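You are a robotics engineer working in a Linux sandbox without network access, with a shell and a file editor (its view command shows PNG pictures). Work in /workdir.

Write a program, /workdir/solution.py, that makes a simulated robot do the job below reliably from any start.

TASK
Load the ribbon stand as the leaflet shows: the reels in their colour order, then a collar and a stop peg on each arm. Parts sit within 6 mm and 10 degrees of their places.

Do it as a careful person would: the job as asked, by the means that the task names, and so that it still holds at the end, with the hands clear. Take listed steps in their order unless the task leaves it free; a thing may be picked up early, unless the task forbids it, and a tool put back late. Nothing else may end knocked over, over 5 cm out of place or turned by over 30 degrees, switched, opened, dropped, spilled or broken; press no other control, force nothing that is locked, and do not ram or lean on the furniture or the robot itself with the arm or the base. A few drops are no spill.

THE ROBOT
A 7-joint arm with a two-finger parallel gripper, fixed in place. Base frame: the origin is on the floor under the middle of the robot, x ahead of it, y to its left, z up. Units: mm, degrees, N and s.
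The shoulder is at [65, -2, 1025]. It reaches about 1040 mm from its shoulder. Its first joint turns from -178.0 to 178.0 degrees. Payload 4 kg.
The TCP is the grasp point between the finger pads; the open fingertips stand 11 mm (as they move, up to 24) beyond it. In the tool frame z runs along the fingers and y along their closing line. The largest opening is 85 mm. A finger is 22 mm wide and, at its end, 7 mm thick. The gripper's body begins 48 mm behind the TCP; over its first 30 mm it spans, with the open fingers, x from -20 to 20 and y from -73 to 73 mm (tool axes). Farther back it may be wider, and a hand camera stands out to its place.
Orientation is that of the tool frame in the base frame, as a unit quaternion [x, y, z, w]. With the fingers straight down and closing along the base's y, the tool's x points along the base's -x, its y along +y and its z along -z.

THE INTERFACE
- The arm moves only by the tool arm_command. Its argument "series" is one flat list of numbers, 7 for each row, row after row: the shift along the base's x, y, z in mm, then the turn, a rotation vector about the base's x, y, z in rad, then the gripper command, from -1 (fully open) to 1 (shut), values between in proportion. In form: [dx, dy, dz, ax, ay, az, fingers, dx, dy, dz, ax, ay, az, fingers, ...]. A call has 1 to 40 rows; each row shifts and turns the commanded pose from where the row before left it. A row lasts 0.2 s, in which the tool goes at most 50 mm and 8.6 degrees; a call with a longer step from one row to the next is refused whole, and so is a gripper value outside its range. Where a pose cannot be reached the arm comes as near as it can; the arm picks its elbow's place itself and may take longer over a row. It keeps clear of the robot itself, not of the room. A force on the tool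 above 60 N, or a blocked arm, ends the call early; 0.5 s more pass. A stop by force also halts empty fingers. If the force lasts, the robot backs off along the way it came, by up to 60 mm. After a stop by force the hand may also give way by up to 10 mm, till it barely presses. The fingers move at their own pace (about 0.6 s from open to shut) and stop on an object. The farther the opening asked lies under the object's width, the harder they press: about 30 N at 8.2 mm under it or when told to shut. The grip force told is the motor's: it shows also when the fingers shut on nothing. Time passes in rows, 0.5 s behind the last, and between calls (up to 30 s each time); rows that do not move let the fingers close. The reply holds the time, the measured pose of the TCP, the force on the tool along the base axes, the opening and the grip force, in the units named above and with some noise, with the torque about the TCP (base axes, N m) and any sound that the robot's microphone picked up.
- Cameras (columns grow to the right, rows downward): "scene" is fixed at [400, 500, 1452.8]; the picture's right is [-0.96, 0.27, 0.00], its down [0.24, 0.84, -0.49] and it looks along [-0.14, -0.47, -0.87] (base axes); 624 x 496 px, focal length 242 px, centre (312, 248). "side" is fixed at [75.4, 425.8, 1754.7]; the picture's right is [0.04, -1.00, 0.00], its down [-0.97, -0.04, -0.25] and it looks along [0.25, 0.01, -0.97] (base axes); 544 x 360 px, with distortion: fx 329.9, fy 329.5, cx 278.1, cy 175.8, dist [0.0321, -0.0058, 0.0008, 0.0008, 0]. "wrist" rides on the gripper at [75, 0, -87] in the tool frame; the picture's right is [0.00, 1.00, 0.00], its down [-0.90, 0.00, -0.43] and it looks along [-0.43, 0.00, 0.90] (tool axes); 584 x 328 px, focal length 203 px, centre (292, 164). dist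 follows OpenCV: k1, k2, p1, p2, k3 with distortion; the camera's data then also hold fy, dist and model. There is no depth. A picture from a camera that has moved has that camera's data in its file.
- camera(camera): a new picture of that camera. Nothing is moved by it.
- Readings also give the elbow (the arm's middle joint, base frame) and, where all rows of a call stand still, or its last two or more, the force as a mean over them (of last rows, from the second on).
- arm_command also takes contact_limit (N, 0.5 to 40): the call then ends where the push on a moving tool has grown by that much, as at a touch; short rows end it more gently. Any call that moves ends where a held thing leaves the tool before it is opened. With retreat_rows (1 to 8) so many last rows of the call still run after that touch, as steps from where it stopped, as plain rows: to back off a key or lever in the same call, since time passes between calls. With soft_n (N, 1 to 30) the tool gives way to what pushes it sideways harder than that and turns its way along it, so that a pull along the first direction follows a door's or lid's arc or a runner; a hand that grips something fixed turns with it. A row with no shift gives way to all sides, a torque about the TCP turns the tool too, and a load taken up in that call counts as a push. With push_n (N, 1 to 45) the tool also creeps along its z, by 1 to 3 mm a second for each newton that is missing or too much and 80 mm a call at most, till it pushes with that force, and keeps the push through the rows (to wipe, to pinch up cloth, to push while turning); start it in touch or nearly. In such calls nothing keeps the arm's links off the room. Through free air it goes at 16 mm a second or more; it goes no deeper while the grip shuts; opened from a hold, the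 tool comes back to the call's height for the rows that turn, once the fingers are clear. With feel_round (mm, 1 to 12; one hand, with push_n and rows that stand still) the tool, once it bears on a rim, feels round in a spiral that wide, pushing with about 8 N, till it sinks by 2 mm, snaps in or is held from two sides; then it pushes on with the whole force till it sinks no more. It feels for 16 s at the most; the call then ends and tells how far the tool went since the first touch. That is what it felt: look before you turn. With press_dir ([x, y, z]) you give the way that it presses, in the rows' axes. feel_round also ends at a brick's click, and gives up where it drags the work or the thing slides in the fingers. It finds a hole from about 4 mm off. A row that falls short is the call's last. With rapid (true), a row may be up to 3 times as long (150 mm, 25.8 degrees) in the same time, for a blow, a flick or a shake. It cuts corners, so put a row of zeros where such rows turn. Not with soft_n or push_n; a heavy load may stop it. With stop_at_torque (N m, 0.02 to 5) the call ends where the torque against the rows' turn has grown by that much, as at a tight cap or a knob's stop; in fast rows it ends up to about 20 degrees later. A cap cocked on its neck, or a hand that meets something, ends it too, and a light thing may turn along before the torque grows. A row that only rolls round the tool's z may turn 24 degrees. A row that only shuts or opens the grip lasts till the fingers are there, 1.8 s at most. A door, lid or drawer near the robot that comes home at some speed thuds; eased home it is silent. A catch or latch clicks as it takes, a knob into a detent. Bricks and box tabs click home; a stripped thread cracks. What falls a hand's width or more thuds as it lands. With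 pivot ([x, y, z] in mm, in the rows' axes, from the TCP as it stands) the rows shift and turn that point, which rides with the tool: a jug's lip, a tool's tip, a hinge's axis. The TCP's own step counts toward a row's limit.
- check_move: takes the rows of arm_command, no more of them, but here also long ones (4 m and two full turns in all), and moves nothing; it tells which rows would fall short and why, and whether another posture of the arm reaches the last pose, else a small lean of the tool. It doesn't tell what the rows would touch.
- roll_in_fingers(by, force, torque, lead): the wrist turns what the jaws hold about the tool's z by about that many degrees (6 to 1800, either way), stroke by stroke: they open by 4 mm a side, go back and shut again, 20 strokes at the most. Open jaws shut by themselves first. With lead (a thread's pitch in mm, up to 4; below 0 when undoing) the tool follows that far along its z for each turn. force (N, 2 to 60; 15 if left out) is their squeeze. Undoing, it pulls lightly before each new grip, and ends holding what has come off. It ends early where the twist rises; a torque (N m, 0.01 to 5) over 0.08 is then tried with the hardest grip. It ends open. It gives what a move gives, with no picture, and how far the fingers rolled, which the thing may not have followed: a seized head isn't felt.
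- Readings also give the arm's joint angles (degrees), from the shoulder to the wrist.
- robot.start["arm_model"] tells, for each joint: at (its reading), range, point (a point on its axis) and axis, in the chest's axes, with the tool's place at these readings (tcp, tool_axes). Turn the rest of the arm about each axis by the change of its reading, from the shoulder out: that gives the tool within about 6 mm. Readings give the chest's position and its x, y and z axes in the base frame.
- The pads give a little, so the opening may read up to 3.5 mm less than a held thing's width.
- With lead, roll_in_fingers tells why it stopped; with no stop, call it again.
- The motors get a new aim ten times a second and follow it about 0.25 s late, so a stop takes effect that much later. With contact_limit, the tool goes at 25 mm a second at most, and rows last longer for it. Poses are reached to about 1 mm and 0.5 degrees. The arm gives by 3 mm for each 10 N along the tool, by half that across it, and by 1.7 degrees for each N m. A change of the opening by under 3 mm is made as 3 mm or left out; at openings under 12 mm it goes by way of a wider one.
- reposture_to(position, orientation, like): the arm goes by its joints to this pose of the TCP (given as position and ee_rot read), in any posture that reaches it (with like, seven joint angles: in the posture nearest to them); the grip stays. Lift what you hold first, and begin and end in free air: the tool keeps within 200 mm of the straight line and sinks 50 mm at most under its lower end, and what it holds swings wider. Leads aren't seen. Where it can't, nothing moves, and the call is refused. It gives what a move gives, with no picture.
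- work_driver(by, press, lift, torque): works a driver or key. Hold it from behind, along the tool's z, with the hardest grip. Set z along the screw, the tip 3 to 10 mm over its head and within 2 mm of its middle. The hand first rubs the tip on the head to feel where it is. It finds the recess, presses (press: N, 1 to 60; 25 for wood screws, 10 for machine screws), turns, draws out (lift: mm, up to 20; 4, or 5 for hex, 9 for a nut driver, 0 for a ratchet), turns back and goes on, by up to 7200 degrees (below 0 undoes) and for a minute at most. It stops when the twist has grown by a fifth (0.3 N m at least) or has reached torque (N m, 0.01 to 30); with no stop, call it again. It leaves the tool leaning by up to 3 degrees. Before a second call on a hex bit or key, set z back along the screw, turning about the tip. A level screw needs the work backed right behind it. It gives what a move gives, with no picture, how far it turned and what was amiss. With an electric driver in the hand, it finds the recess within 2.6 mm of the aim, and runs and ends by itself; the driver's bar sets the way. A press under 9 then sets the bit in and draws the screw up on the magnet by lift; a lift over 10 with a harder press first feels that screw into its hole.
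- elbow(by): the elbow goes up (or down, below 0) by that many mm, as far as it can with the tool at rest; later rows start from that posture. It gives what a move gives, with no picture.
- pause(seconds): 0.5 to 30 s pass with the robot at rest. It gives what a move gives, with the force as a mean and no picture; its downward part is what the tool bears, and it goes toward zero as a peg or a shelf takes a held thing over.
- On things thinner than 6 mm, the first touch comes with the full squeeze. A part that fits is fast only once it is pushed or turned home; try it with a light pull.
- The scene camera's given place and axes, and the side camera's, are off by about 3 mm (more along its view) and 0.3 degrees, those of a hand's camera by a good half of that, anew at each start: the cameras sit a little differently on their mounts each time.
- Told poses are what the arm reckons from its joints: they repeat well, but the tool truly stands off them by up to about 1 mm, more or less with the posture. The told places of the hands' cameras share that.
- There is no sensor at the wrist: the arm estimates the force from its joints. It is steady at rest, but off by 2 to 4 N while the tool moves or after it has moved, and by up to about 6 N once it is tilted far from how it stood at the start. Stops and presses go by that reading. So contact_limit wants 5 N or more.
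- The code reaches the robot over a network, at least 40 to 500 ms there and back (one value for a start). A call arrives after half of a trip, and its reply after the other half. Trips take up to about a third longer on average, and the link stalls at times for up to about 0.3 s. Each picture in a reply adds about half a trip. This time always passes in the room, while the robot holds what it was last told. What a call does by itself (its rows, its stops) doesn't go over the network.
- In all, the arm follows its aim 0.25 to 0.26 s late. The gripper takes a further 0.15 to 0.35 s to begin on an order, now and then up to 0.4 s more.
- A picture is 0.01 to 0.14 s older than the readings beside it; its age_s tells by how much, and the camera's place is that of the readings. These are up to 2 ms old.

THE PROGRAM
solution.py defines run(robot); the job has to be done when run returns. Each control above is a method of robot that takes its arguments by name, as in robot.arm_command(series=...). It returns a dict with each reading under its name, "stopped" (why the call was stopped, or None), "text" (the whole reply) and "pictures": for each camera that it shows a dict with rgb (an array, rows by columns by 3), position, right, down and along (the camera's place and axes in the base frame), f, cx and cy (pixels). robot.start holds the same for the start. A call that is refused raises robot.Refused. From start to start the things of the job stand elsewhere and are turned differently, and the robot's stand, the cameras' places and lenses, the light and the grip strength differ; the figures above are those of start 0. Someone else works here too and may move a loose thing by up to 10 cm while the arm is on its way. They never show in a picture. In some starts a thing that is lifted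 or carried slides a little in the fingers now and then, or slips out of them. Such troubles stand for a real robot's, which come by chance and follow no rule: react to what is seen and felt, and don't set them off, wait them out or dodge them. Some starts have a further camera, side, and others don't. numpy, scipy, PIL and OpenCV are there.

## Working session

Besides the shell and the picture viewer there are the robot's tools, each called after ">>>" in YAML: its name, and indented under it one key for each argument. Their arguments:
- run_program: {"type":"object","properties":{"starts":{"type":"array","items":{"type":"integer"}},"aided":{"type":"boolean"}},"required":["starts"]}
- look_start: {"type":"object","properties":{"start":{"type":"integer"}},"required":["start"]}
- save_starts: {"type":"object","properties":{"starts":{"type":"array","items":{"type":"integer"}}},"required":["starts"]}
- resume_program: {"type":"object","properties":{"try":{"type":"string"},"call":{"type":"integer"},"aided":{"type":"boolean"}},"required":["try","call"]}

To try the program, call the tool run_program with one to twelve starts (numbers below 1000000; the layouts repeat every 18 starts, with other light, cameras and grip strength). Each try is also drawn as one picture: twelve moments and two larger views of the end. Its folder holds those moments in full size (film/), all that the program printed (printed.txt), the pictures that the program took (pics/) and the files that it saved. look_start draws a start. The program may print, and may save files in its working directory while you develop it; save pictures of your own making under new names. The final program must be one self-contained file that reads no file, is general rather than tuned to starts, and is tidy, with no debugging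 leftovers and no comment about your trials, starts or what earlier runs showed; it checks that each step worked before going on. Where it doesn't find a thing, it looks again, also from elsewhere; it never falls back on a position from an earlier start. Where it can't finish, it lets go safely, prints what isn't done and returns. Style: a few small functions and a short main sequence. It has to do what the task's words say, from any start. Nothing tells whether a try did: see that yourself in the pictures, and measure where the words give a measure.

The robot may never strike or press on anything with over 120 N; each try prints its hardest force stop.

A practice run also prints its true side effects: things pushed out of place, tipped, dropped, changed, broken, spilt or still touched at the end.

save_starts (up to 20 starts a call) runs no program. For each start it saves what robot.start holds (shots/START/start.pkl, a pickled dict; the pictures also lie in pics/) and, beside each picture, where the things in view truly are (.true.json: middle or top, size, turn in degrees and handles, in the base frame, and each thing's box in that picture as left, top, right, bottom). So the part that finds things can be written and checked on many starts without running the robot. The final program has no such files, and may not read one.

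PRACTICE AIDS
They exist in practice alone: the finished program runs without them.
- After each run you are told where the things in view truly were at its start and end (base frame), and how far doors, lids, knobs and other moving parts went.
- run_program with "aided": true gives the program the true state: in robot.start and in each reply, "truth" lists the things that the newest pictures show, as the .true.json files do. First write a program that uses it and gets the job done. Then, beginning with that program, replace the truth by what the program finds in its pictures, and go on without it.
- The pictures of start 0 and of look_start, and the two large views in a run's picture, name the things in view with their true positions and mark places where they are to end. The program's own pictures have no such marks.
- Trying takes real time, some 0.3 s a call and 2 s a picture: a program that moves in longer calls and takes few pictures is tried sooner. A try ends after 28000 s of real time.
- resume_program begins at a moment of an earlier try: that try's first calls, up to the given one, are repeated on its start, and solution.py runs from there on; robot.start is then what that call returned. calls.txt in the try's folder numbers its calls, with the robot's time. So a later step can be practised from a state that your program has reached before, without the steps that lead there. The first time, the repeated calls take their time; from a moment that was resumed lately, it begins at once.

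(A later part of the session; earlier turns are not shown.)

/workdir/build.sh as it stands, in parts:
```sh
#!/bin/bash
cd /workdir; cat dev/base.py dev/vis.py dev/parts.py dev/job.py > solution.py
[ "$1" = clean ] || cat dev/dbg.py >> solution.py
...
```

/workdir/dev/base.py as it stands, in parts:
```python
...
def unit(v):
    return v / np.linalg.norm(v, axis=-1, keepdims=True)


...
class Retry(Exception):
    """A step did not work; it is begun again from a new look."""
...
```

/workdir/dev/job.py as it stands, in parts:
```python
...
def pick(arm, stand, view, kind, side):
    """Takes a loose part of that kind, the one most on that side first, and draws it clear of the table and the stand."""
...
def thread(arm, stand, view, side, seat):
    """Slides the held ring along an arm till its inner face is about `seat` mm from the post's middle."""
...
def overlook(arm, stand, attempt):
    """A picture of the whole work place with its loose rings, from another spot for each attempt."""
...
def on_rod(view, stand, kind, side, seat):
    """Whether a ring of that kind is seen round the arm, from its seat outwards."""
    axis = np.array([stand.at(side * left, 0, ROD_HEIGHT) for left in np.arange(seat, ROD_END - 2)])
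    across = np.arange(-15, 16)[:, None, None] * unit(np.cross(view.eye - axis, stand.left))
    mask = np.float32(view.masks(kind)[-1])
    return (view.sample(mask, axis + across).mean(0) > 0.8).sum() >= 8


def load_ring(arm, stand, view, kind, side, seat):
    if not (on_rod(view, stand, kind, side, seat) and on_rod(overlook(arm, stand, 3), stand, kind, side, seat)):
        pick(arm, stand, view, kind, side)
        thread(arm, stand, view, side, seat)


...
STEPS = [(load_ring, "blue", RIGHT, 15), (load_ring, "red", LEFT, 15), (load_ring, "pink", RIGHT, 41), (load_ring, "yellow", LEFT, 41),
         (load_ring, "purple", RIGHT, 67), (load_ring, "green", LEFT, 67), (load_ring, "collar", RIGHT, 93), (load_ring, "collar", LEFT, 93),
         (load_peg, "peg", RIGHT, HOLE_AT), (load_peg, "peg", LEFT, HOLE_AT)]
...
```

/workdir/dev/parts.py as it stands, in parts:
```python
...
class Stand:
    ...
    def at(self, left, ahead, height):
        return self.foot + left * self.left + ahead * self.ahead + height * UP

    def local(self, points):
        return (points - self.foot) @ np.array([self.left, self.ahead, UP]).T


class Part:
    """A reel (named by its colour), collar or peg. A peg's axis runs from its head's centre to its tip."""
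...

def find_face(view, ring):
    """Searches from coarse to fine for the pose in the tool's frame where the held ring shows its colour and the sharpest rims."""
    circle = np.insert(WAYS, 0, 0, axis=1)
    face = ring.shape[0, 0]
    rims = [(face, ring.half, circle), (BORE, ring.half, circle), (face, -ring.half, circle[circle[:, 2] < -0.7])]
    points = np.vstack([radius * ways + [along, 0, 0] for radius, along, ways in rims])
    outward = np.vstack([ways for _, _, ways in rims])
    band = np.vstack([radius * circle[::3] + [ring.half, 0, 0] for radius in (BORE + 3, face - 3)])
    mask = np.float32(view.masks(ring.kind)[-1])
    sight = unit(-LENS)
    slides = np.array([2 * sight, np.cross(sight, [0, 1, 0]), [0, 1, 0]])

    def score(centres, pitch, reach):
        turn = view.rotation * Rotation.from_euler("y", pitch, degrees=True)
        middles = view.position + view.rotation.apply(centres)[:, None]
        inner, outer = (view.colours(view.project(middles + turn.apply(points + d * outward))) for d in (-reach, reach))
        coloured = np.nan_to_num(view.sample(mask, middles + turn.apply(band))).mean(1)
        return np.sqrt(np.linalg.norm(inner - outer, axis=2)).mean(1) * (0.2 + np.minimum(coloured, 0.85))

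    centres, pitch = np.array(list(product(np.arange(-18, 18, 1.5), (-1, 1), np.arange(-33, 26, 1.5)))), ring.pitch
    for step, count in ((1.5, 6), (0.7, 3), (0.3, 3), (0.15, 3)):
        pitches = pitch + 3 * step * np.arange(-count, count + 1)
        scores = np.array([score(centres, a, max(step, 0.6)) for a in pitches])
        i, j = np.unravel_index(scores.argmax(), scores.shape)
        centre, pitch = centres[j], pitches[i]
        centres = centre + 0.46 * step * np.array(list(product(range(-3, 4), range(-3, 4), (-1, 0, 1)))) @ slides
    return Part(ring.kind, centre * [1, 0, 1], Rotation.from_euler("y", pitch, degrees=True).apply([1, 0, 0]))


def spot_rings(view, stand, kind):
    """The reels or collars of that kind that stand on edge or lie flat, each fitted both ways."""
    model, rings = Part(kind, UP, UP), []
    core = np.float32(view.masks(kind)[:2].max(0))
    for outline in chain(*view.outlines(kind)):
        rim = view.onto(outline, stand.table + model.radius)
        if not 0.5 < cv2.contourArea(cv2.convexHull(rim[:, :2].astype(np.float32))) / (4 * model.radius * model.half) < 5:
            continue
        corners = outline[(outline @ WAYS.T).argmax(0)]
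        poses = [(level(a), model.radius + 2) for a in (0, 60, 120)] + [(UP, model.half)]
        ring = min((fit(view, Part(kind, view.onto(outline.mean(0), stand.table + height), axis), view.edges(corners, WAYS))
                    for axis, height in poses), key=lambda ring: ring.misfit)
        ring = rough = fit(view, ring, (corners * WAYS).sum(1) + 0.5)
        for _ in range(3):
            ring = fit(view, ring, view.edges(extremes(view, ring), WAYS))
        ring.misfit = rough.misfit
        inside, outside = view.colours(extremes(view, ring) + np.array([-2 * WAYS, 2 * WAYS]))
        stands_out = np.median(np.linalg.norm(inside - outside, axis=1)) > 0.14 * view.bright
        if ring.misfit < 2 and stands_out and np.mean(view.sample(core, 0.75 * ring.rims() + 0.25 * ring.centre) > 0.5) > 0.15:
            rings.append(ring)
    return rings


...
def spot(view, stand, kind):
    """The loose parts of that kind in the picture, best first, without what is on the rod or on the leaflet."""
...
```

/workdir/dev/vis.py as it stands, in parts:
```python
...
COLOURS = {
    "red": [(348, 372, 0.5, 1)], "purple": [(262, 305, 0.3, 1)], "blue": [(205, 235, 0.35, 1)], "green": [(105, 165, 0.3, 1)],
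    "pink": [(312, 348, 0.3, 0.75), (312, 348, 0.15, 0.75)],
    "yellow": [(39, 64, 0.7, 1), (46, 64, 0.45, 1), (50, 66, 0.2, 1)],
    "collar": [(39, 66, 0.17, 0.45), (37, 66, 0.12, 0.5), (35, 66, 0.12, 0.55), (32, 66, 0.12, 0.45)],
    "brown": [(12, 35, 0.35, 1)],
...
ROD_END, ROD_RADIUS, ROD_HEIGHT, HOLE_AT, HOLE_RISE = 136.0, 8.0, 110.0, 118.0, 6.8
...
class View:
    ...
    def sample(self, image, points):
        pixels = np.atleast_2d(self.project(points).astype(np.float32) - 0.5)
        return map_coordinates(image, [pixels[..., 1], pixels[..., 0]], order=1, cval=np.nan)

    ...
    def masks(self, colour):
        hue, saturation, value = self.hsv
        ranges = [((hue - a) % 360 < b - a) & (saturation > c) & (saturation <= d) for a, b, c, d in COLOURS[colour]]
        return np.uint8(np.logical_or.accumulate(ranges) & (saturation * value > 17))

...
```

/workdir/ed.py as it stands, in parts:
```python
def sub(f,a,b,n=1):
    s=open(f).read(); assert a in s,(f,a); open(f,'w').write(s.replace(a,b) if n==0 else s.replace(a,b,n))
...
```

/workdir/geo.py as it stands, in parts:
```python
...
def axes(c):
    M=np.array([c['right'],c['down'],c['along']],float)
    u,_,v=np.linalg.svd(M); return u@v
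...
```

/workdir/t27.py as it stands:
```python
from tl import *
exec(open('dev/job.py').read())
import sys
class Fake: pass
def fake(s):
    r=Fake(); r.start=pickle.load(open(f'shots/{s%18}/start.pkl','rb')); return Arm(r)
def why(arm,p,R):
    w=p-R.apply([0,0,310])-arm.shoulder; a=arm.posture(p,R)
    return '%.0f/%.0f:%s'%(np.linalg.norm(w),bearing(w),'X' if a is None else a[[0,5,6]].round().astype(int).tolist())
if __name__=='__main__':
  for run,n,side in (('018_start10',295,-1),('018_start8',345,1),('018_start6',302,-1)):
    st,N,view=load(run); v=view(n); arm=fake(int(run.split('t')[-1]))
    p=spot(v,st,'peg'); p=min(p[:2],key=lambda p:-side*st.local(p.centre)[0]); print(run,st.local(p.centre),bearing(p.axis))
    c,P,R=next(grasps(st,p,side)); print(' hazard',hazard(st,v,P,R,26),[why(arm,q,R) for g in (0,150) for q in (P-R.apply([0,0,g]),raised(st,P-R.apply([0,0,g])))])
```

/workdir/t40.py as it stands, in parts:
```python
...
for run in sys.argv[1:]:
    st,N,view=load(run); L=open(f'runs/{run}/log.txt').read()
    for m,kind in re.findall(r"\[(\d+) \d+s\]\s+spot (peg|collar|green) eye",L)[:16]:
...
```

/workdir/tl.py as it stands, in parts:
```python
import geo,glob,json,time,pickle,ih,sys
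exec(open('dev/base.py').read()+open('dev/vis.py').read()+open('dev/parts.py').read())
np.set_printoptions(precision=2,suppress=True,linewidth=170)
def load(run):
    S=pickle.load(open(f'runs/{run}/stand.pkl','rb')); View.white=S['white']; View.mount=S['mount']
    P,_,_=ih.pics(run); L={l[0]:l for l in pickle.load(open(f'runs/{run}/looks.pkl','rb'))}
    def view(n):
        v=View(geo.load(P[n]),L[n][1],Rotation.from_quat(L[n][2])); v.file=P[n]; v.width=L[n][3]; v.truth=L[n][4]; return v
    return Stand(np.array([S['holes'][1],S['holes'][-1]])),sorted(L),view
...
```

View /workdir/v/a.png

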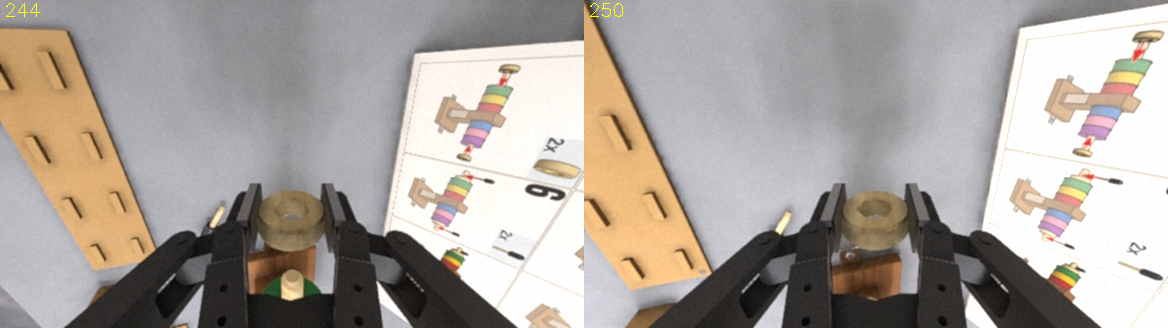

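```bash
cd /workdir && cat > t52.py <<'E'
from tl import *
import re, inspect
from multiprocessing import Pool
src=open('dev/parts.py').read(); src=src[src.index('def find_face'):src.index('def spot_rings')]
for k,L in (('a',150),('b',300)):
    exec(src.replace('def find_face','def ff_'+k).replace('* (0.2 + np.minimum(coloured, 0.85))',f'* (0.2 + np.minimum(coloured, 0.85)) / (1 + np.linalg.norm(centres - ring.centre, axis=1) / {L})'))
def work(run):
    out=[]; st,N,view=load(run)
    for i,l in enumerate(open(f'runs/{run}/log.txt')):
        m=re.search(r'\[(\d+) .*in hand (\w+) \[(.*?)\] pitch (\S+) was \[(.*?)\] true \(array\(\[(.*?)\]',l)
        if not m or m[2]=='peg': continue
        e,w,t=[np.array(m[i].replace(',',' ').split(),float) for i in (3,5,6)]
        if np.linalg.norm(e-t)>2.5 or np.linalg.norm(w-t)>9 or i%8==0:
            v=view(int(m[1])); ring=Part(m[2],w,np.array([1.,0,0]))
            out.append((run,m[1],m[2],np.linalg.norm(w-t),*[np.hypot(*(f(v,ring).centre-t)[[0,2]]) for f in (find_face,ff_a,ff_b)]))
    return out
R=sum(Pool(2).map(work,[r[5:] for r in sorted(glob.glob('runs/02[2-9]_start*'))]),[])
for r in R:
    if max(r[4:])>3.5 or r[3]>9: print(*r[:3],np.round(r[3:],1))
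print(len(R),np.median([r[4:] for r in R],0))
E
timeout 570 python3 t52.py
```

```text
022_start52 163 yellow [10.3  0.4  0.7  0.4]
023_start48 214 collar [31.1  2.2  2.2  2.2]
023_start59 64 blue [16.9 44.3  8.7  7.4]
024_start65 305 collar [19.1  0.6  0.5  0.6]
025_start72 170 yellow [19.7  0.6  0.6  0.6]
025_start75 525 collar [5.2 3.4 3.6 3.4]
025_start82 186 pink [13.9  0.3  0.4  0.4]
026_start81 286 collar [13.1  5.7  5.4  5.4]
027_start80 190 red [11.6  0.6  0.6  0.6]
027_start81 376 collar [5.7 4.  4.  4. ]
028_start80 205 purple [11.1  1.4  1.4  1.4]
028_start80 386 collar [ 4.6 16.3  6.9  8.1]
028_start80 444 collar [3.9 4.2 4.  4. ]
028_start81 406 collar [5.1 3.4 3.6 3.6]
028_start81 631 collar [4.5 3.1 3.5 3.3]
028_start86 413 collar [2.  3.9 3.7 3.5]
029_start91 244 collar [ 2.3 36.2  0.5  1.5]
029_start91 250 collar [35.9  1.5 39.8 29.3]
029_start94 237 collar [0.7 3.9 4.2 4.2]
97 [1.15 1.1  1.18]
```

```bash
cd /workdir && sed -i "s/centres - ring.centre, axis=1/centres, axis=1/; s/(('a',150),('b',300))/(('a',120),('b',200))/; s/i%8==0/i%4==0/" t52.py && timeout 570 python3 t52.py
```

```text
022_start52 163 yellow [10.3  0.4  0.7  0.7]
023_start48 214 collar [31.1  2.2  2.2  2.2]
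023_start59 64 blue [16.9 44.3 26.1 31.2]
024_start65 305 collar [19.1  0.6  0.5  0.6]
025_start72 170 yellow [19.7  0.6  0.6  0.6]
025_start72 274 collar [3.5 3.1 6.  3.3]
025_start75 525 collar [5.2 3.4 3.5 3.6]
025_start82 186 pink [13.9  0.3  0.4  0.4]
026_start81 286 collar [13.1  5.7  5.4  5.4]
027_start80 190 red [11.6  0.6  0.6  0.6]
027_start81 376 collar [5.7 4.  4.2 4.2]
028_start80 205 purple [11.1  1.4  1.4  1.4]
028_start80 386 collar [ 4.6 16.3  8.6  8.5]
028_start80 444 collar [3.9 4.2 4.3 4.6]
028_start81 406 collar [5.1 3.4 3.5 3.6]
028_start81 631 collar [4.5 3.1 3.5 3.3]
028_start86 413 collar [ 2.   3.9 13.4 13.4]
029_start90 242 collar [ 7.9  0.7 12.1  0.7]
029_start91 244 collar [ 2.3 36.2  1.1  1.1]
029_start91 250 collar [35.9  1.5  1.1  1.2]
029_start94 237 collar [0.7 3.9 4.8 4.3]
180 [1.04 1.08 1.03]
```

```bash
cd /workdir && sed -i "s/norm(centres, axis=1/norm(centres - [-3,0,7], axis=1/; s/(('a',120),('b',200))/(('a',150),('b',250))/" t52.py && timeout 570 python3 t52.py
```

```text
022_start52 163 yellow [10.3  0.4  0.7  0.4]
023_start48 214 collar [31.1  2.2  2.2  2.2]
023_start59 64 blue [16.9 44.3  8.6  8.6]
024_start65 305 collar [19.1  0.6  0.5  0.6]
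025_start72 170 yellow [19.7  0.6  0.6  0.6]
025_start72 274 collar [3.5 3.1 3.6 3.3]
025_start75 525 collar [5.2 3.4 3.6 3.6]
025_start82 186 pink [13.9  0.3  0.4  0.4]
026_start81 286 collar [13.1  5.7  5.4  5.4]
027_start80 190 red [11.6  0.6  0.6  0.6]
027_start81 376 collar [5.7 4.  4.2 4.2]
028_start80 205 purple [11.1  1.4  1.4  1.4]
028_start80 386 collar [ 4.6 16.3  6.9  8.2]
028_start80 444 collar [3.9 4.2 4.3 4.2]
028_start81 406 collar [5.1 3.4 3.6 3.6]
028_start86 413 collar [2.  3.9 3.5 3.5]
029_start91 244 collar [ 2.3 36.2  0.8  0.8]
029_start91 250 collar [35.9  1.5  1.5  1.5]
029_start94 237 collar [0.7 3.9 3.9 3.9]
180 [1.04 1.08 1.05]
```

```bash
cd /workdir && python3 - <<'E'
from ed import *
sub('dev/parts.py','''        return np.sqrt(np.linalg.norm(inner - outer, axis=2)).mean(1) * (0.2 + np.minimum(coloured, 0.85))
''','''        unusual = 1 + np.linalg.norm(centres - [-3, 0, 7], axis=1) / 200
        return np.sqrt(np.linalg.norm(inner - outer, axis=2)).mean(1) * (0.2 + np.minimum(coloured, 0.85)) / unusual
''')
E
cat > t53.py <<'E'
from tl import *
runs={int(r.split('t')[-1])%18:r[5:] for r in sorted(glob.glob('runs/02[2349]_start*'))}
ims=[]
for s,run in sorted(runs.items()):
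    st,N,view=load(run)
    # the picture in which most of the leaflet is seen
    best=None
    for n in N:
        v=view(n)
        if st.local(v.eye)[2]<150 or n>60: continue
        white=((v.hsv[2]>1.15*v.bright)&(v.hsv[1]<0.1)).mean()+ (v.hsv[2]>225).mean()
        up=v.axes[:,1]@st.ahead
        if up<-0.4 and (best is None or white>best[0]): best=(white,v)
    im=cv2.imread(best[1].file)[:230]; cv2.putText(im,str(s),(4,20),0,0.7,(0,0,255),2); ims.append(im)
cv2.imwrite('v/a.png',np.vstack([np.hstack(ims[i:i+3]) for i in range(0,18,3)]))
E
python3 t53.py
```

```text
(no output)
```

View /workdir/v/a.png

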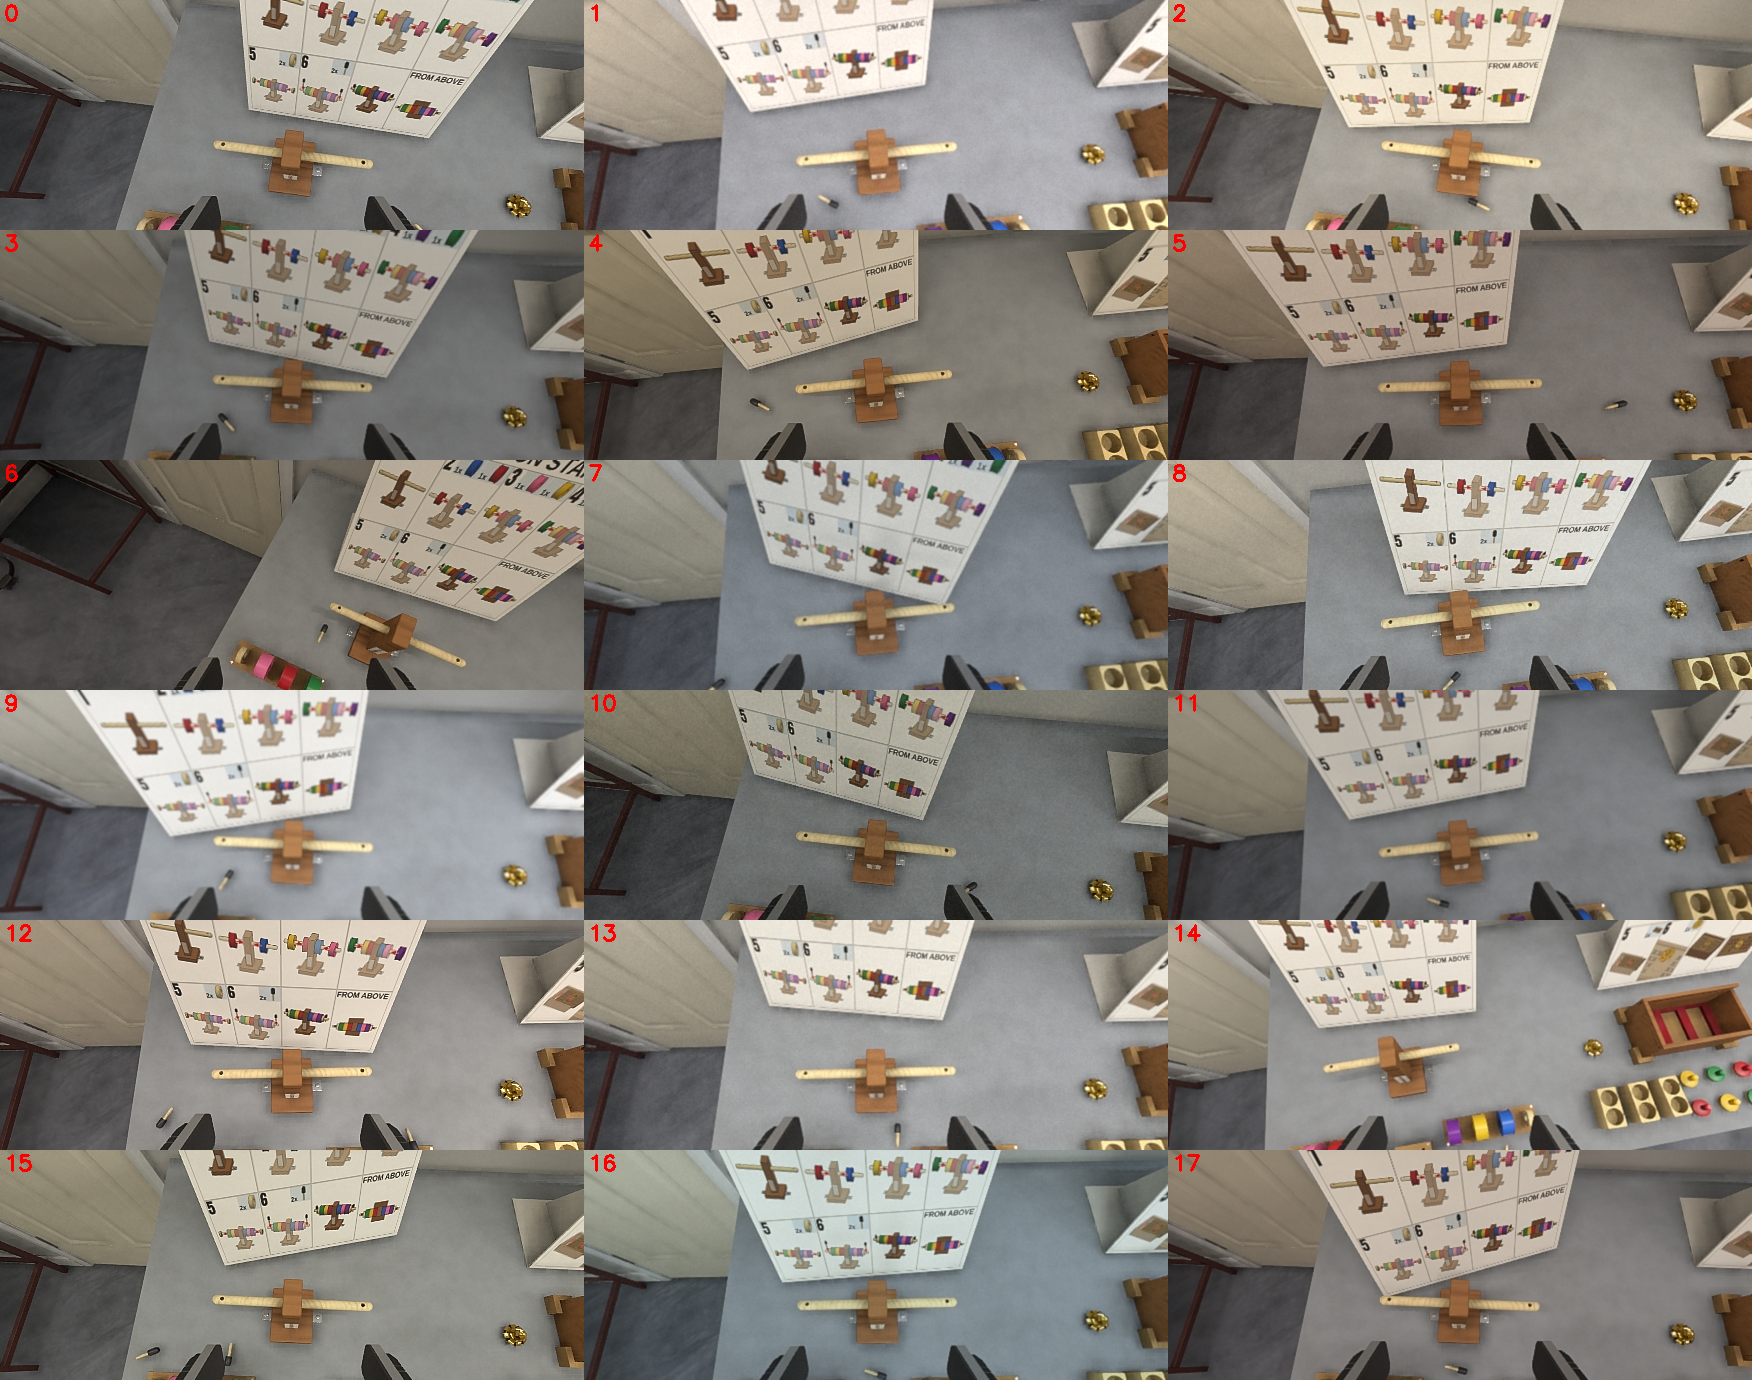

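```bash
cd /workdir && cat > t54.py <<'E'
from t27 import *
import re
from multiprocessing import Pool
def count(view, stand, kind, side, seat):
    axis = np.array([stand.at(side * left, 0, ROD_HEIGHT) for left in np.arange(seat, ROD_END - 2)])
    across = np.arange(-15, 16)[:, None, None] * unit(np.cross(view.eye - axis, stand.left))
    return int((view.sample(np.float32(view.masks(kind)[-1]), axis + across).mean(0) > 0.8).sum())
def work(run):
    st,N,view=load(run); step=-1; out=[]; lines=open(f'runs/{run}/log.txt').read().split('\n')
    for i,l in enumerate(lines):
        m=re.match(r'\[(\d+) .*OVERLOOK 0',l)
        if m:
            step+=1
            if step<=8:
                v=view(min(n for n in N if n>int(m[1])))
                out.append((count(v,st,*STEPS[step-1][1:]) if step else -1,count(v,st,*STEPS[step][1:]) if step<8 else -1))
    return run,[a for a,b in out[1:]],[b for a,b in out[:-1]]
for r in Pool(2).map(work,[r[5:] for r in sorted(glob.glob('runs/02[2349]_start*'))]): print(*r)
E
timeout 570 python3 t54.py
```

```text
022_start48 [24, 26, 25, 24, 24, 23, 10, 12] [0, 0, 0, 0, 0, 0, 0, 0]
022_start49 [24, 27, 25, 22, 25, 23, 9, 11] [0, 0, 0, 0, 0, 0, 0, 0]
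022_start50 [0, 25, 26, 21, 24, 23, 10, 12] [0, 0, 0, 0, 0, 0, 0, 0]
022_start51 [23, 24, 26, 20, 24, 22, 9, 12] [0, 0, 0, 0, 0, 0, 0, 0]
022_start52 [26, 25, 25, 23, 24, 23, 11] [0, 0, 0, 0, 0, 0, 0]
022_start53 [24, 24, 25, 24, 25, 22, 9, 10] [0, 0, 0, 0, 0, 0, 0, 0]
022_start54 [24, 25, 24, 22, 24, 22, 9, 12] [0, 0, 0, 0, 0, 0, 0, 0]
022_start55 [25, 25, 25, 21, 25, 24, 10, 12] [0, 0, 0, 0, 0, 0, 0, 0]
022_start56 [] []
022_start57 [] []
022_start58 [25, 25, 25, 26, 25, 23, 9, 11] [0, 0, 0, 0, 0, 0, 0, 0]
022_start59 [] []
023_start48 [25, 26, 25, 23, 25, 23, 10, 13] [0, 0, 0, 0, 0, 0, 0, 0]
023_start50 [24, 25, 25, 22, 24, 22, 9, 12] [0, 0, 0, 0, 0, 0, 0, 0]
023_start52 [24, 26, 25, 23, 24, 24, 11, 13] [0, 0, 0, 0, 0, 0, 0, 0]
023_start56 [24, 26, 26, 22, 25, 24, 9, 12] [0, 0, 0, 0, 0, 0, 0, 0]
023_start57 [25, 25, 25, 23, 25, 23, 10, 12] [0, 0, 0, 0, 0, 0, 0, 0]
023_start59 [25, 26, 25, 22, 25, 24, 10, 12] [0, 0, 0, 0, 0, 0, 0, 0]
024_start60 [24, 26, 25, 22, 26, 23, 9, 11] [0, 0, 0, 0, 0, 0, 0, 0]
024_start61 [24, 25, 15, 24, 25, 24, 9, 11] [0, 0, 0, 0, 0, 0, 0, 0]
024_start62 [25, 25, 26, 24, 26, 23, 8, 10] [0, 0, 0, 0, 0, 0, 0, 0]
024_start63 [24, 26, 26, 22, 25, 23, 9, 11] [0, 0, 0, 0, 0, 0, 0, 0]
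024_start64 [25, 27, 26, 22, 25, 23, 11, 11] [0, 0, 0, 0, 0, 0, 0, 0]
024_start65 [24, 26, 26, 22, 25, 22, 9, 12] [0, 0, 0, 0, 0, 0, 0, 0]
024_start66 [24, 26, 25, 23, 25, 25, 10, 11] [0, 0, 0, 0, 0, 0, 0, 0]
024_start67 [24, 25, 26, 25, 25, 23, 9, 11] [0, 0, 0, 0, 0, 0, 0, 0]
024_start68 [25, 27, 25, 22, 25, 24, 8, 12] [0, 0, 0, 0, 0, 0, 0, 0]
024_start69 [24, 25, 25, 24, 26, 24, 10, 11] [0, 0, 0, 0, 0, 0, 0, 0]
024_start70 [] []
024_start71 [25, 26, 25, 23, 26, 24, 10, 11] [0, 0, 0, 0, 0, 0, 0, 0]
029_start88 [25, 25, 25, 21, 26, 23, 9, 12] [0, 0, 0, 0, 0, 0, 0, 0]
029_start89 [24, 26, 25, 22, 25, 22, 9, 13] [0, 0, 0, 0, 0, 0, 0, 0]
029_start90 [25, 26, 25, 23, 26, 24, 10, 11] [0, 0, 0, 0, 0, 0, 0, 0]
029_start91 [24, 26, 2, 26, 25, 23, 9, 10] [0, 0, 0, 0, 0, 0, 0, 0]
029_start92 [24, 25, 24, 25, 26, 22, 9, 12] [0, 0, 0, 0, 0, 0, 0, 0]
029_start93 [24, 26, 26, 22, 24, 23, 11, 12] [0, 0, 0, 0, 0, 0, 0, 0]
029_start94 [25, 27, 25, 23, 25, 23, 10, 11] [0, 0, 0, 0, 0, 0, 0, 0]
029_start95 [25, 27, 25, 22, 25, 24, 9, 12] [0, 0, 0, 0, 0, 0, 0, 0]
029_start96 [25, 26, 25, 22, 25, 23, 9, 10] [0, 0, 0, 0, 0, 0, 0, 0]
029_start97 [24, 26, 26, 20, 23, 23, 13, 12] [0, 0, 0, 0, 0, 0, 2, 0]
029_start98 [24, 24, 24, 24, 26, 23, 9, 10] [0, 0, 0, 0, 0, 0, 0, 0]
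029_start99 [24, 25, 25, 24, 25, 22, 9, 13] [0, 0, 0, 0, 0, 0, 0, 0]
```

```bash
cd /workdir && grep -n "OVERLOOK\|RETRY" runs/022_start50/log.txt | head -4; grep -n "OVERLOOK" runs/029_start91/log.txt | head -5; python3 - <<'E'
from tl import *
import re
ims=[]
for run,k in (('022_start50',1),('029_start91',3)):
    st,N,view=load(run); n=[int(m[1]) for m in re.finditer(r'\[(\d+) .*OVERLOOK 0',open(f'runs/{run}/log.txt').read())][k]
    v=view(min(x for x in N if x>n)); ims.append(cv2.resize(cv2.imread(v.file)[:164,146:438],None,fx=2,fy=2))
    print([np.round([v.sample(c,st.at(-l,-10,135))[0] for c in v.hsv],2) for l in (28,54)])
cv2.imwrite('v/a.png',np.hstack(ims))
E
```

```text
32:[46 70s] OVERLOOK 0
46:[62 98s] RETRY stopped in row 11: the held thing left the tool; the commanded pose is now the measured on at [-192.3  -23.5  116.5] w 27.5
53:[71 117s] OVERLOOK 1
61:[78 135s] RETRY out of reach at [-193.5    5.4  183.3] w 85.1
30:[42 61s] OVERLOOK 0
47:[70 110s] OVERLOOK 0
64:[95 159s] OVERLOOK 0
81:[120 211s] OVERLOOK 0
98:[146 264s] OVERLOOK 0
[array([ 39.81,   0.35, 187.71], dtype=float32), array([ 40.17,   0.32, 224.89], dtype=float32)]
[array([215.73,   0.4 , 250.43], dtype=float32), array([309.23,   0.08, 253.59], dtype=float32)]
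```

View /workdir/v/a.png

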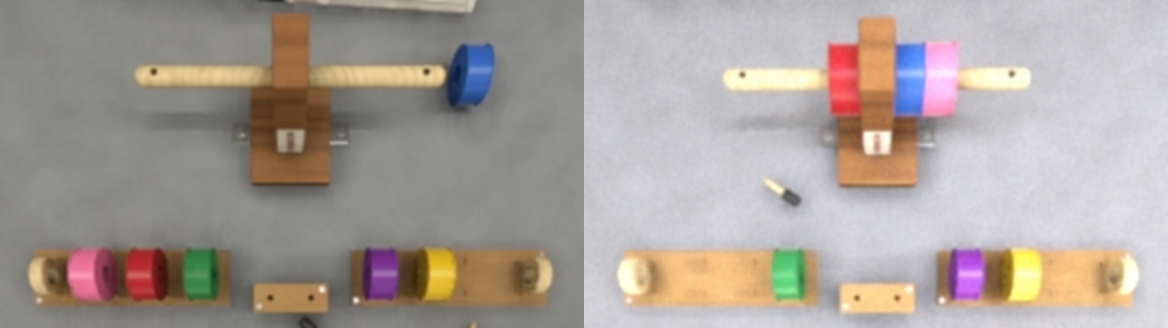

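```bash
cd /workdir && cat > t54.py <<'E'
from t27 import *
import re
from multiprocessing import Pool
TH=(0.6,0.65,0.7,0.8)
def count(view, stand, kind, side, seat):
    axis = np.array([stand.at(side * left, 0, ROD_HEIGHT) for left in np.arange(seat, ROD_END - 2)])
    across = np.arange(-15, 16)[:, None, None] * unit(np.cross(view.eye - axis, stand.left))
    m=view.sample(np.float32(view.masks(kind)[-1]), axis + across).mean(0)
    return [int((m > t).sum()) for t in TH]
def work(run):
    st,N,view=load(run); out=[]; text=open(f'runs/{run}/log.txt').read()
    for m in re.finditer(r'OVERLOOK (\d+)\n(?:(?!.*OVERLOOK).*\n)*?\[(\d+) .*on_rod \(\'(\w+)\', (-?1), (\d+)\) (\w+)',text):
        n=max(k for k in N if k<=int(m[2])); v=view(n); i=[s[1:] for s in STEPS].index((m[3],int(m[4]),int(m[5])))
        out.append((False,m[3],int(m[1])%8,count(v,st,*STEPS[i][1:]),run,n))
        if i: out.append((True,STEPS[i-1][1],int(m[1])%8,count(v,st,*STEPS[i-1][1:]),run,n))
    return out
R=sum(Pool(2).map(work,[r[5:] for r in sorted(glob.glob('runs/02[3-9]_start*'))]),[])
print(len(R))
for r in R:
    if (not r[0] and r[3][1]>3) or (r[0] and r[3][2]<8 and r[2]<4): print(r)
E
timeout 570 python3 t54.py
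```

```text
1442
(False, 'blue', 1, [24, 24, 24, 23], '024_start67', 73)
(False, 'blue', 3, [26, 26, 25, 24], '024_start67', 75)
(False, 'collar', 0, [26, 7, 0, 0], '024_start71', 218)
(False, 'yellow', 1, [25, 18, 10, 5], '025_start70', 230)
(True, 'collar', 2, [7, 6, 5, 4], '025_start73', 427)
(False, 'collar', 5, [28, 18, 0, 0], '025_start73', 448)
(True, 'collar', 2, [7, 6, 5, 3], '025_start73', 486)
(False, 'collar', 5, [24, 13, 0, 0], '025_start73', 507)
(False, 'collar', 2, [18, 13, 0, 0], '025_start73', 545)
(True, 'collar', 2, [16, 7, 5, 4], '025_start73', 545)
(True, 'collar', 2, [7, 6, 4, 3], '025_start75', 508)
(False, 'yellow', 1, [6, 5, 4, 0], '026_start74', 178)
(True, 'collar', 2, [7, 6, 5, 4], '026_start76', 373)
(False, 'collar', 5, [19, 14, 0, 0], '026_start76', 398)
(True, 'collar', 2, [8, 7, 5, 4], '026_start76', 433)
(True, 'collar', 2, [8, 6, 5, 4], '026_start76', 504)
(True, 'collar', 2, [7, 6, 6, 4], '027_start77', 498)
(True, 'collar', 2, [8, 7, 6, 5], '027_start77', 554)
(True, 'collar', 2, [8, 6, 5, 4], '027_start77', 610)
(True, 'collar', 2, [13, 7, 5, 2], '027_start83', 488)
(True, 'collar', 2, [8, 8, 6, 5], '027_start85', 317)
(False, 'collar', 3, [21, 16, 0, 0], '027_start85', 324)
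(False, 'collar', 5, [22, 10, 0, 0], '027_start85', 338)
(True, 'collar', 2, [13, 8, 6, 5], '027_start85', 373)
(True, 'collar', 2, [13, 8, 7, 6], '027_start85', 429)
(False, 'collar', 3, [13, 5, 0, 0], '027_start85', 436)
(True, 'collar', 2, [9, 5, 5, 4], '028_start80', 368)
(False, 'collar', 4, [22, 17, 0, 0], '028_start81', 481)
(False, 'collar', 2, [33, 29, 28, 0], '028_start86', 332)
(True, 'collar', 2, [7, 6, 5, 3], '028_start86', 332)
(False, 'collar', 5, [22, 21, 18, 16], '028_start86', 353)
(True, 'collar', 2, [7, 5, 4, 2], '028_start87', 575)
(True, 'collar', 2, [6, 5, 5, 3], '028_start87', 725)
(True, 'collar', 2, [7, 6, 5, 3], '028_start87', 874)
(False, 'collar', 3, [14, 6, 0, 0], '028_start87', 904)
(True, 'pink', 0, [3, 3, 3, 2], '029_start91', 124)
(False, 'collar', 0, [27, 6, 0, 0], '029_start92', 231)
(False, 'collar', 0, [27, 23, 20, 2], '029_start97', 243)
```

```bash
cd /workdir && cat > t55.py <<'E'
from t27 import *
import t27,tl
st,N,view=load('029_start91'); v=view(124)
P=np.array([[st.at(-l,a,110+np.sqrt(29**2-a*a)) for a in range(-24,25,6)] for l in (46,54,62)])
for c in v.hsv: print(v.sample(c,P).round(2))
E
python3 t55.py
```

```text
[[318.31 310.47 306.44 310.5  317.92 324.14 330.97 335.3  333.07]
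 [315.52 307.88 308.72 307.37 313.33 320.79 328.5  336.55 335.08]
 [316.81 313.7  310.17 308.77 313.74 320.2  330.72 337.82 335.59]]
[[0.28 0.23 0.12 0.22 0.29 0.33 0.3  0.16 0.1 ]
 [0.25 0.2  0.09 0.19 0.25 0.29 0.28 0.16 0.1 ]
 [0.25 0.23 0.1  0.19 0.25 0.28 0.29 0.18 0.1 ]]
[[253.39 253.29 253.51 253.01 253.42 252.84 250.31 227.08 212.87]
 [253.52 252.22 253.51 252.78 253.62 252.66 248.98 230.11 216.26]
 [253.25 253.17 253.21 251.35 250.98 253.09 246.93 228.7  217.88]]
```

```bash
cd /workdir && python3 - <<'E'
from ed import *
sub('dev/vis.py','[(312, 348, 0.3, 0.75), (312, 348, 0.15, 0.75)]','[(312, 348, 0.3, 0.75), (312, 348, 0.15, 0.75), (302, 348, 0.08, 0.35)]')
sub('dev/job.py','.mean(0) > 0.8).sum() >= 8','.mean(0) > 0.8).sum() >= 6')
sub('dev/job.py','''    if not (on_rod(view, stand, kind, side, seat) and on_rod(overlook(arm, stand, 3), stand, kind, side, seat)):
        pick(arm, stand, view, kind, side)
        thread(arm, stand, view, side, seat)
''','''    if on_rod(view, stand, kind, side, seat) and on_rod(overlook(arm, stand, 3), stand, kind, side, seat):
        return
    pick(arm, stand, view, kind, side)
    thread(arm, stand, view, side, seat)
    view = overlook(arm, stand, 0)
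    if not on_rod(view, stand, kind, side, seat) and any(ring.kind == kind for ring in view.rings):
        raise Retry(f"the {kind} is not on its arm")
''')
E
cat > t56.py <<'E'
from t27 import *
import re
from multiprocessing import Pool
old=COLOURS['pink'][:2]; new=list(COLOURS['pink'])
def work(run):
    st,N,view=load(run); out=[]; text=open(f'runs/{run}/log.txt').read()
    for m in re.finditer(r'\[(\d+) .*(spot pink|in hand pink \[(.*?)\].*true \(array\(\[(.*?)\])',text):
        n=max(k for k in N if k<=int(m[1])); v=view(n); r=[]
        for c in (old,new):
            COLOURS['pink']=c
            if m[3]:
                t=np.array(m[4].replace(',',' ').split(),float); r.append(round(float(np.hypot(*(find_face(v,Part('pink',np.array([0,0,7.]),np.array([1.,0,0]))).centre-t)[[0,2]])),1))
            else: r.append([(*st.local(p.centre)[:2].round().astype(int).tolist(),round(float(p.misfit),1)) for p in spot(v,st,'pink')])
        if (abs(r[0]-r[1])>0.5 if m[3] else len(r[0])!=len(r[1]) or any(abs(a[0]-b[0])+abs(a[1]-b[1])>3 for a,b in zip(*r))): out.append((run,n,r))
    return out
for r in sum(Pool(2).map(work,[r[5:] for r in sorted(glob.glob('runs/02[3-9]_start*'))]),[]): print(*r)
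st,N,view=load('029_start91'); COLOURS['pink']=new; print(on_rod(view(124),st,'pink',-1,41))
E
timeout 570 python3 t56.py
```

```text
True
```

```bash
cd /workdir && ./build.sh clean && python3 - <<'E'
import ast,re,collections
s=open('solution.py').read(); t=ast.parse(s)
names=collections.Counter(re.findall(r'[A-Za-z_]\w*',s))
print([n for n,c in names.items() if c==1 and re.search(rf'^(def |class |    def |import |from .* ){n}\b|^{n}\b|, {n} =|self\.{n}\b',s,re.M)])
for f in ast.walk(t):
    if isinstance(f,ast.FunctionDef):
        used={n.id for n in ast.walk(f) if isinstance(n,ast.Name) and isinstance(n.ctx,ast.Load)}
        un=[a.arg for a in f.args.args if a.arg not in used and a.arg!='self']+[n.id for n in ast.walk(f) if isinstance(n,ast.Name) and isinstance(n.ctx,ast.Store) and n.id not in used and n.id!='_']
        if un: print(f.name,un)
        if f.end_lineno-f.lineno>22: print('long',f.name,f.end_lineno-f.lineno)
L=s.split('\n'); print(len(L),sum(len(l)>120 for l in L),sum(len(l)>130 for l in L))
E
awk 'length>120{print FILENAME":"FNR": "$0}' dev/base.py dev/vis.py dev/parts.py dev/job.py
```

```text
['numpy', 'run']
long find_face 27
long spot_pegs 25
long grasps 23
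long close_in 25
long pick 25
long thread 24
load_peg ['seat']
939 38 15
dev/base.py:50:         self.shoulder = np.array(robot.start["chest position"]) + robot.start["arm_model"]["point"][0] * np.array([1, 1, 0])
dev/base.py:102:         self.state = self.robot.arm_command(series=[0.0] * 6 + [1.0], push_n=8, feel_round=width, press_dir=way.tolist())
dev/base.py:136:             self.state = self.robot.reposture_to(position=position.tolist(), orientation=rotation.as_quat().tolist(), like=like.tolist())
dev/base.py:148:         """Goes straight, with the wrist rolling the way that is free, if all that way is in reach and `clear`. Tells whether it did."""
dev/base.py:155:         way = [(origin + share * (position - origin), Rotation.from_rotvec(share * rest) * start * Rotation.from_rotvec(share * roll))
dev/vis.py:3: # Ranges of hue and saturation for each colour. Each further range widens the ones before it. The rod is as pale as a collar.
dev/vis.py:5:     "red": [(348, 372, 0.5, 1)], "purple": [(262, 305, 0.3, 1)], "blue": [(205, 235, 0.35, 1)], "green": [(105, 165, 0.3, 1)],
dev/vis.py:77:     bars = [view.onto(o, view.eye[2] - drop)[:, :2].astype(np.float32) for o in view.outlines("collar")[1] if len(o) > 40]
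dev/vis.py:117:         return np.concatenate([*seen, x[:3] / [1.5, 1.2, 2.5], x[3:6] / 0.2, np.array(shape) / 0.4, (holes.ravel() - start) / 20])
dev/parts.py:4: SHAPES = {"collar": [(18.5, -7), (20, -5.5), (20, 5.5), (18.5, 7)], "peg": [(5, -11), (7, -8), (7, 8), (5, 11), (3, 35), (2, 37)]}
dev/parts.py:84:     """Searches from coarse to fine for the pose in the tool's frame where the held ring shows its colour and the sharpest rims."""
dev/parts.py:119:         if not 0.5 < cv2.contourArea(cv2.convexHull(rim[:, :2].astype(np.float32))) / (4 * model.radius * model.half) < 5:
dev/parts.py:123:         ring = min((fit(view, Part(kind, view.onto(outline.mean(0), stand.table + height), axis), view.edges(corners, WAYS))
dev/parts.py:131:         if ring.misfit < 2 and stands_out and np.mean(view.sample(core, 0.75 * ring.rims() + 0.25 * ring.centre) > 0.5) > 0.15:
dev/parts.py:137:     """The loose pegs: a dark grey spot of the head's size, with a narrow pale streak beside it unless the peg stands on its tip."""
dev/parts.py:156:             pegs.append(Part("peg", head, unit(np.maximum(score / score.max() - 0.5, 0) * (ways @ ways[score.argmax()] > 0.9) @ ways)))
dev/parts.py:158:         if 0.15 < inside.mean() < 0.83 and score.max() < 0.25 and view.sample(value, head + 24 * ways).min() > 1.8 * dark:
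dev/parts.py:166:     rod = view.project(np.array([stand.at(left, 0, ROD_HEIGHT + up) for left in np.arange(-ROD_END, ROD_END, 3) for up in (0, 15)]))
dev/parts.py:169:     for part in sorted(spot_pegs(view, stand) if kind == "peg" else spot_rings(view, stand, kind), key=lambda p: p.misfit):
dev/job.py:6: BOXES = np.array([(0, 45, 60, 0, 16), (0, 65, 11, 0, 16), (0, 15, 30, 0, 138), (0, 107, 29, 79, 137), (0, 136, 8, 102, 140),
dev/job.py:48:     A ring stays low while that way is clear, so that it could not fall far. Where no lane will do, it goes over the top.
dev/job.py:58:         return in_front and all(arm.glide(stand.at(left, ahead, height), turned, step, clear) for left, ahead, turned, step in legs)
dev/job.py:76:     boxes = [np.linalg.norm(np.maximum([abs(left) - a, abs(ahead - middle) - b, np.maximum(low - height, height - high)], 0), axis=0)
dev/job.py:91:     """Of (cost, position, rotation), the poses within reach that stay under the limit with all penalties, best first."""
dev/job.py:116:     """The ways to take a part, as (cost, position, rotation). Those that cost over 5 may only serve to lay it somewhere better."""
dev/job.py:127:             yield cost, *low_grasp(part.centre + 25 * shaft * part.axis, stand.table + 1.5, along + flip + yaw, pitch, roll, 26)
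dev/job.py:144:         return [p for p in parts if p.misfit < (0.95 if p.kind in SHAPES else 2) and np.linalg.norm(p.centre - part.centre) < 150]
dev/job.py:170:     """Takes a loose part of that kind, the one most on that side first, and draws it clear of the table and the stand."""
dev/job.py:185:         part.centre[2] = arm.position[2] + 7 - max(-rotation.apply([x, y, fingertips(opening)])[2] for x in (-11, 11) for y in (-20, 20))
dev/job.py:193:     arm.approach(next((p for p in way_out if np.any(abs(stand.local(p)[:2]) > [ROD_END + 60, 80])), way_out[-1]), arm.rotation)
dev/job.py:204:     turned = [Part(part.kind, part.centre, Rotation.from_euler("z", a, degrees=True).apply(part.axis)) for a in (-10, 10)]
dev/job.py:223:     good = (pose for pose in usable(arm, stand, view, poses, opening, 30) if handy(arm, stand, view, held.placed(*pose), side))
dev/job.py:245:     """The hand's attitude for working along an arm, with a held ring in line, leaning towards the robot as far as the reach asks."""
dev/job.py:367:     saturation, value = (np.max([view.sample(channel, heads + rise * UP) for rise in (-4, 0, 4)], 0) for channel in view.hsv[1:])
dev/job.py:409:     for side, inserting, (back, across, up) in product((LEFT, RIGHT), (False, True), ((130, 0, 200), (120, 60, 150), (140, -60, 140))):
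dev/job.py:433: STEPS = [(load_ring, "blue", RIGHT, 15), (load_ring, "red", LEFT, 15), (load_ring, "pink", RIGHT, 41), (load_ring, "yellow", LEFT, 41),
dev/job.py:434:          (load_ring, "purple", RIGHT, 67), (load_ring, "green", LEFT, 67), (load_ring, "collar", RIGHT, 93), (load_ring, "collar", LEFT, 93),
dev/job.py:439:     """Gets the hand empty and clear. What it holds is laid in a handy place, or let down on the spot if it is slipping."""
```

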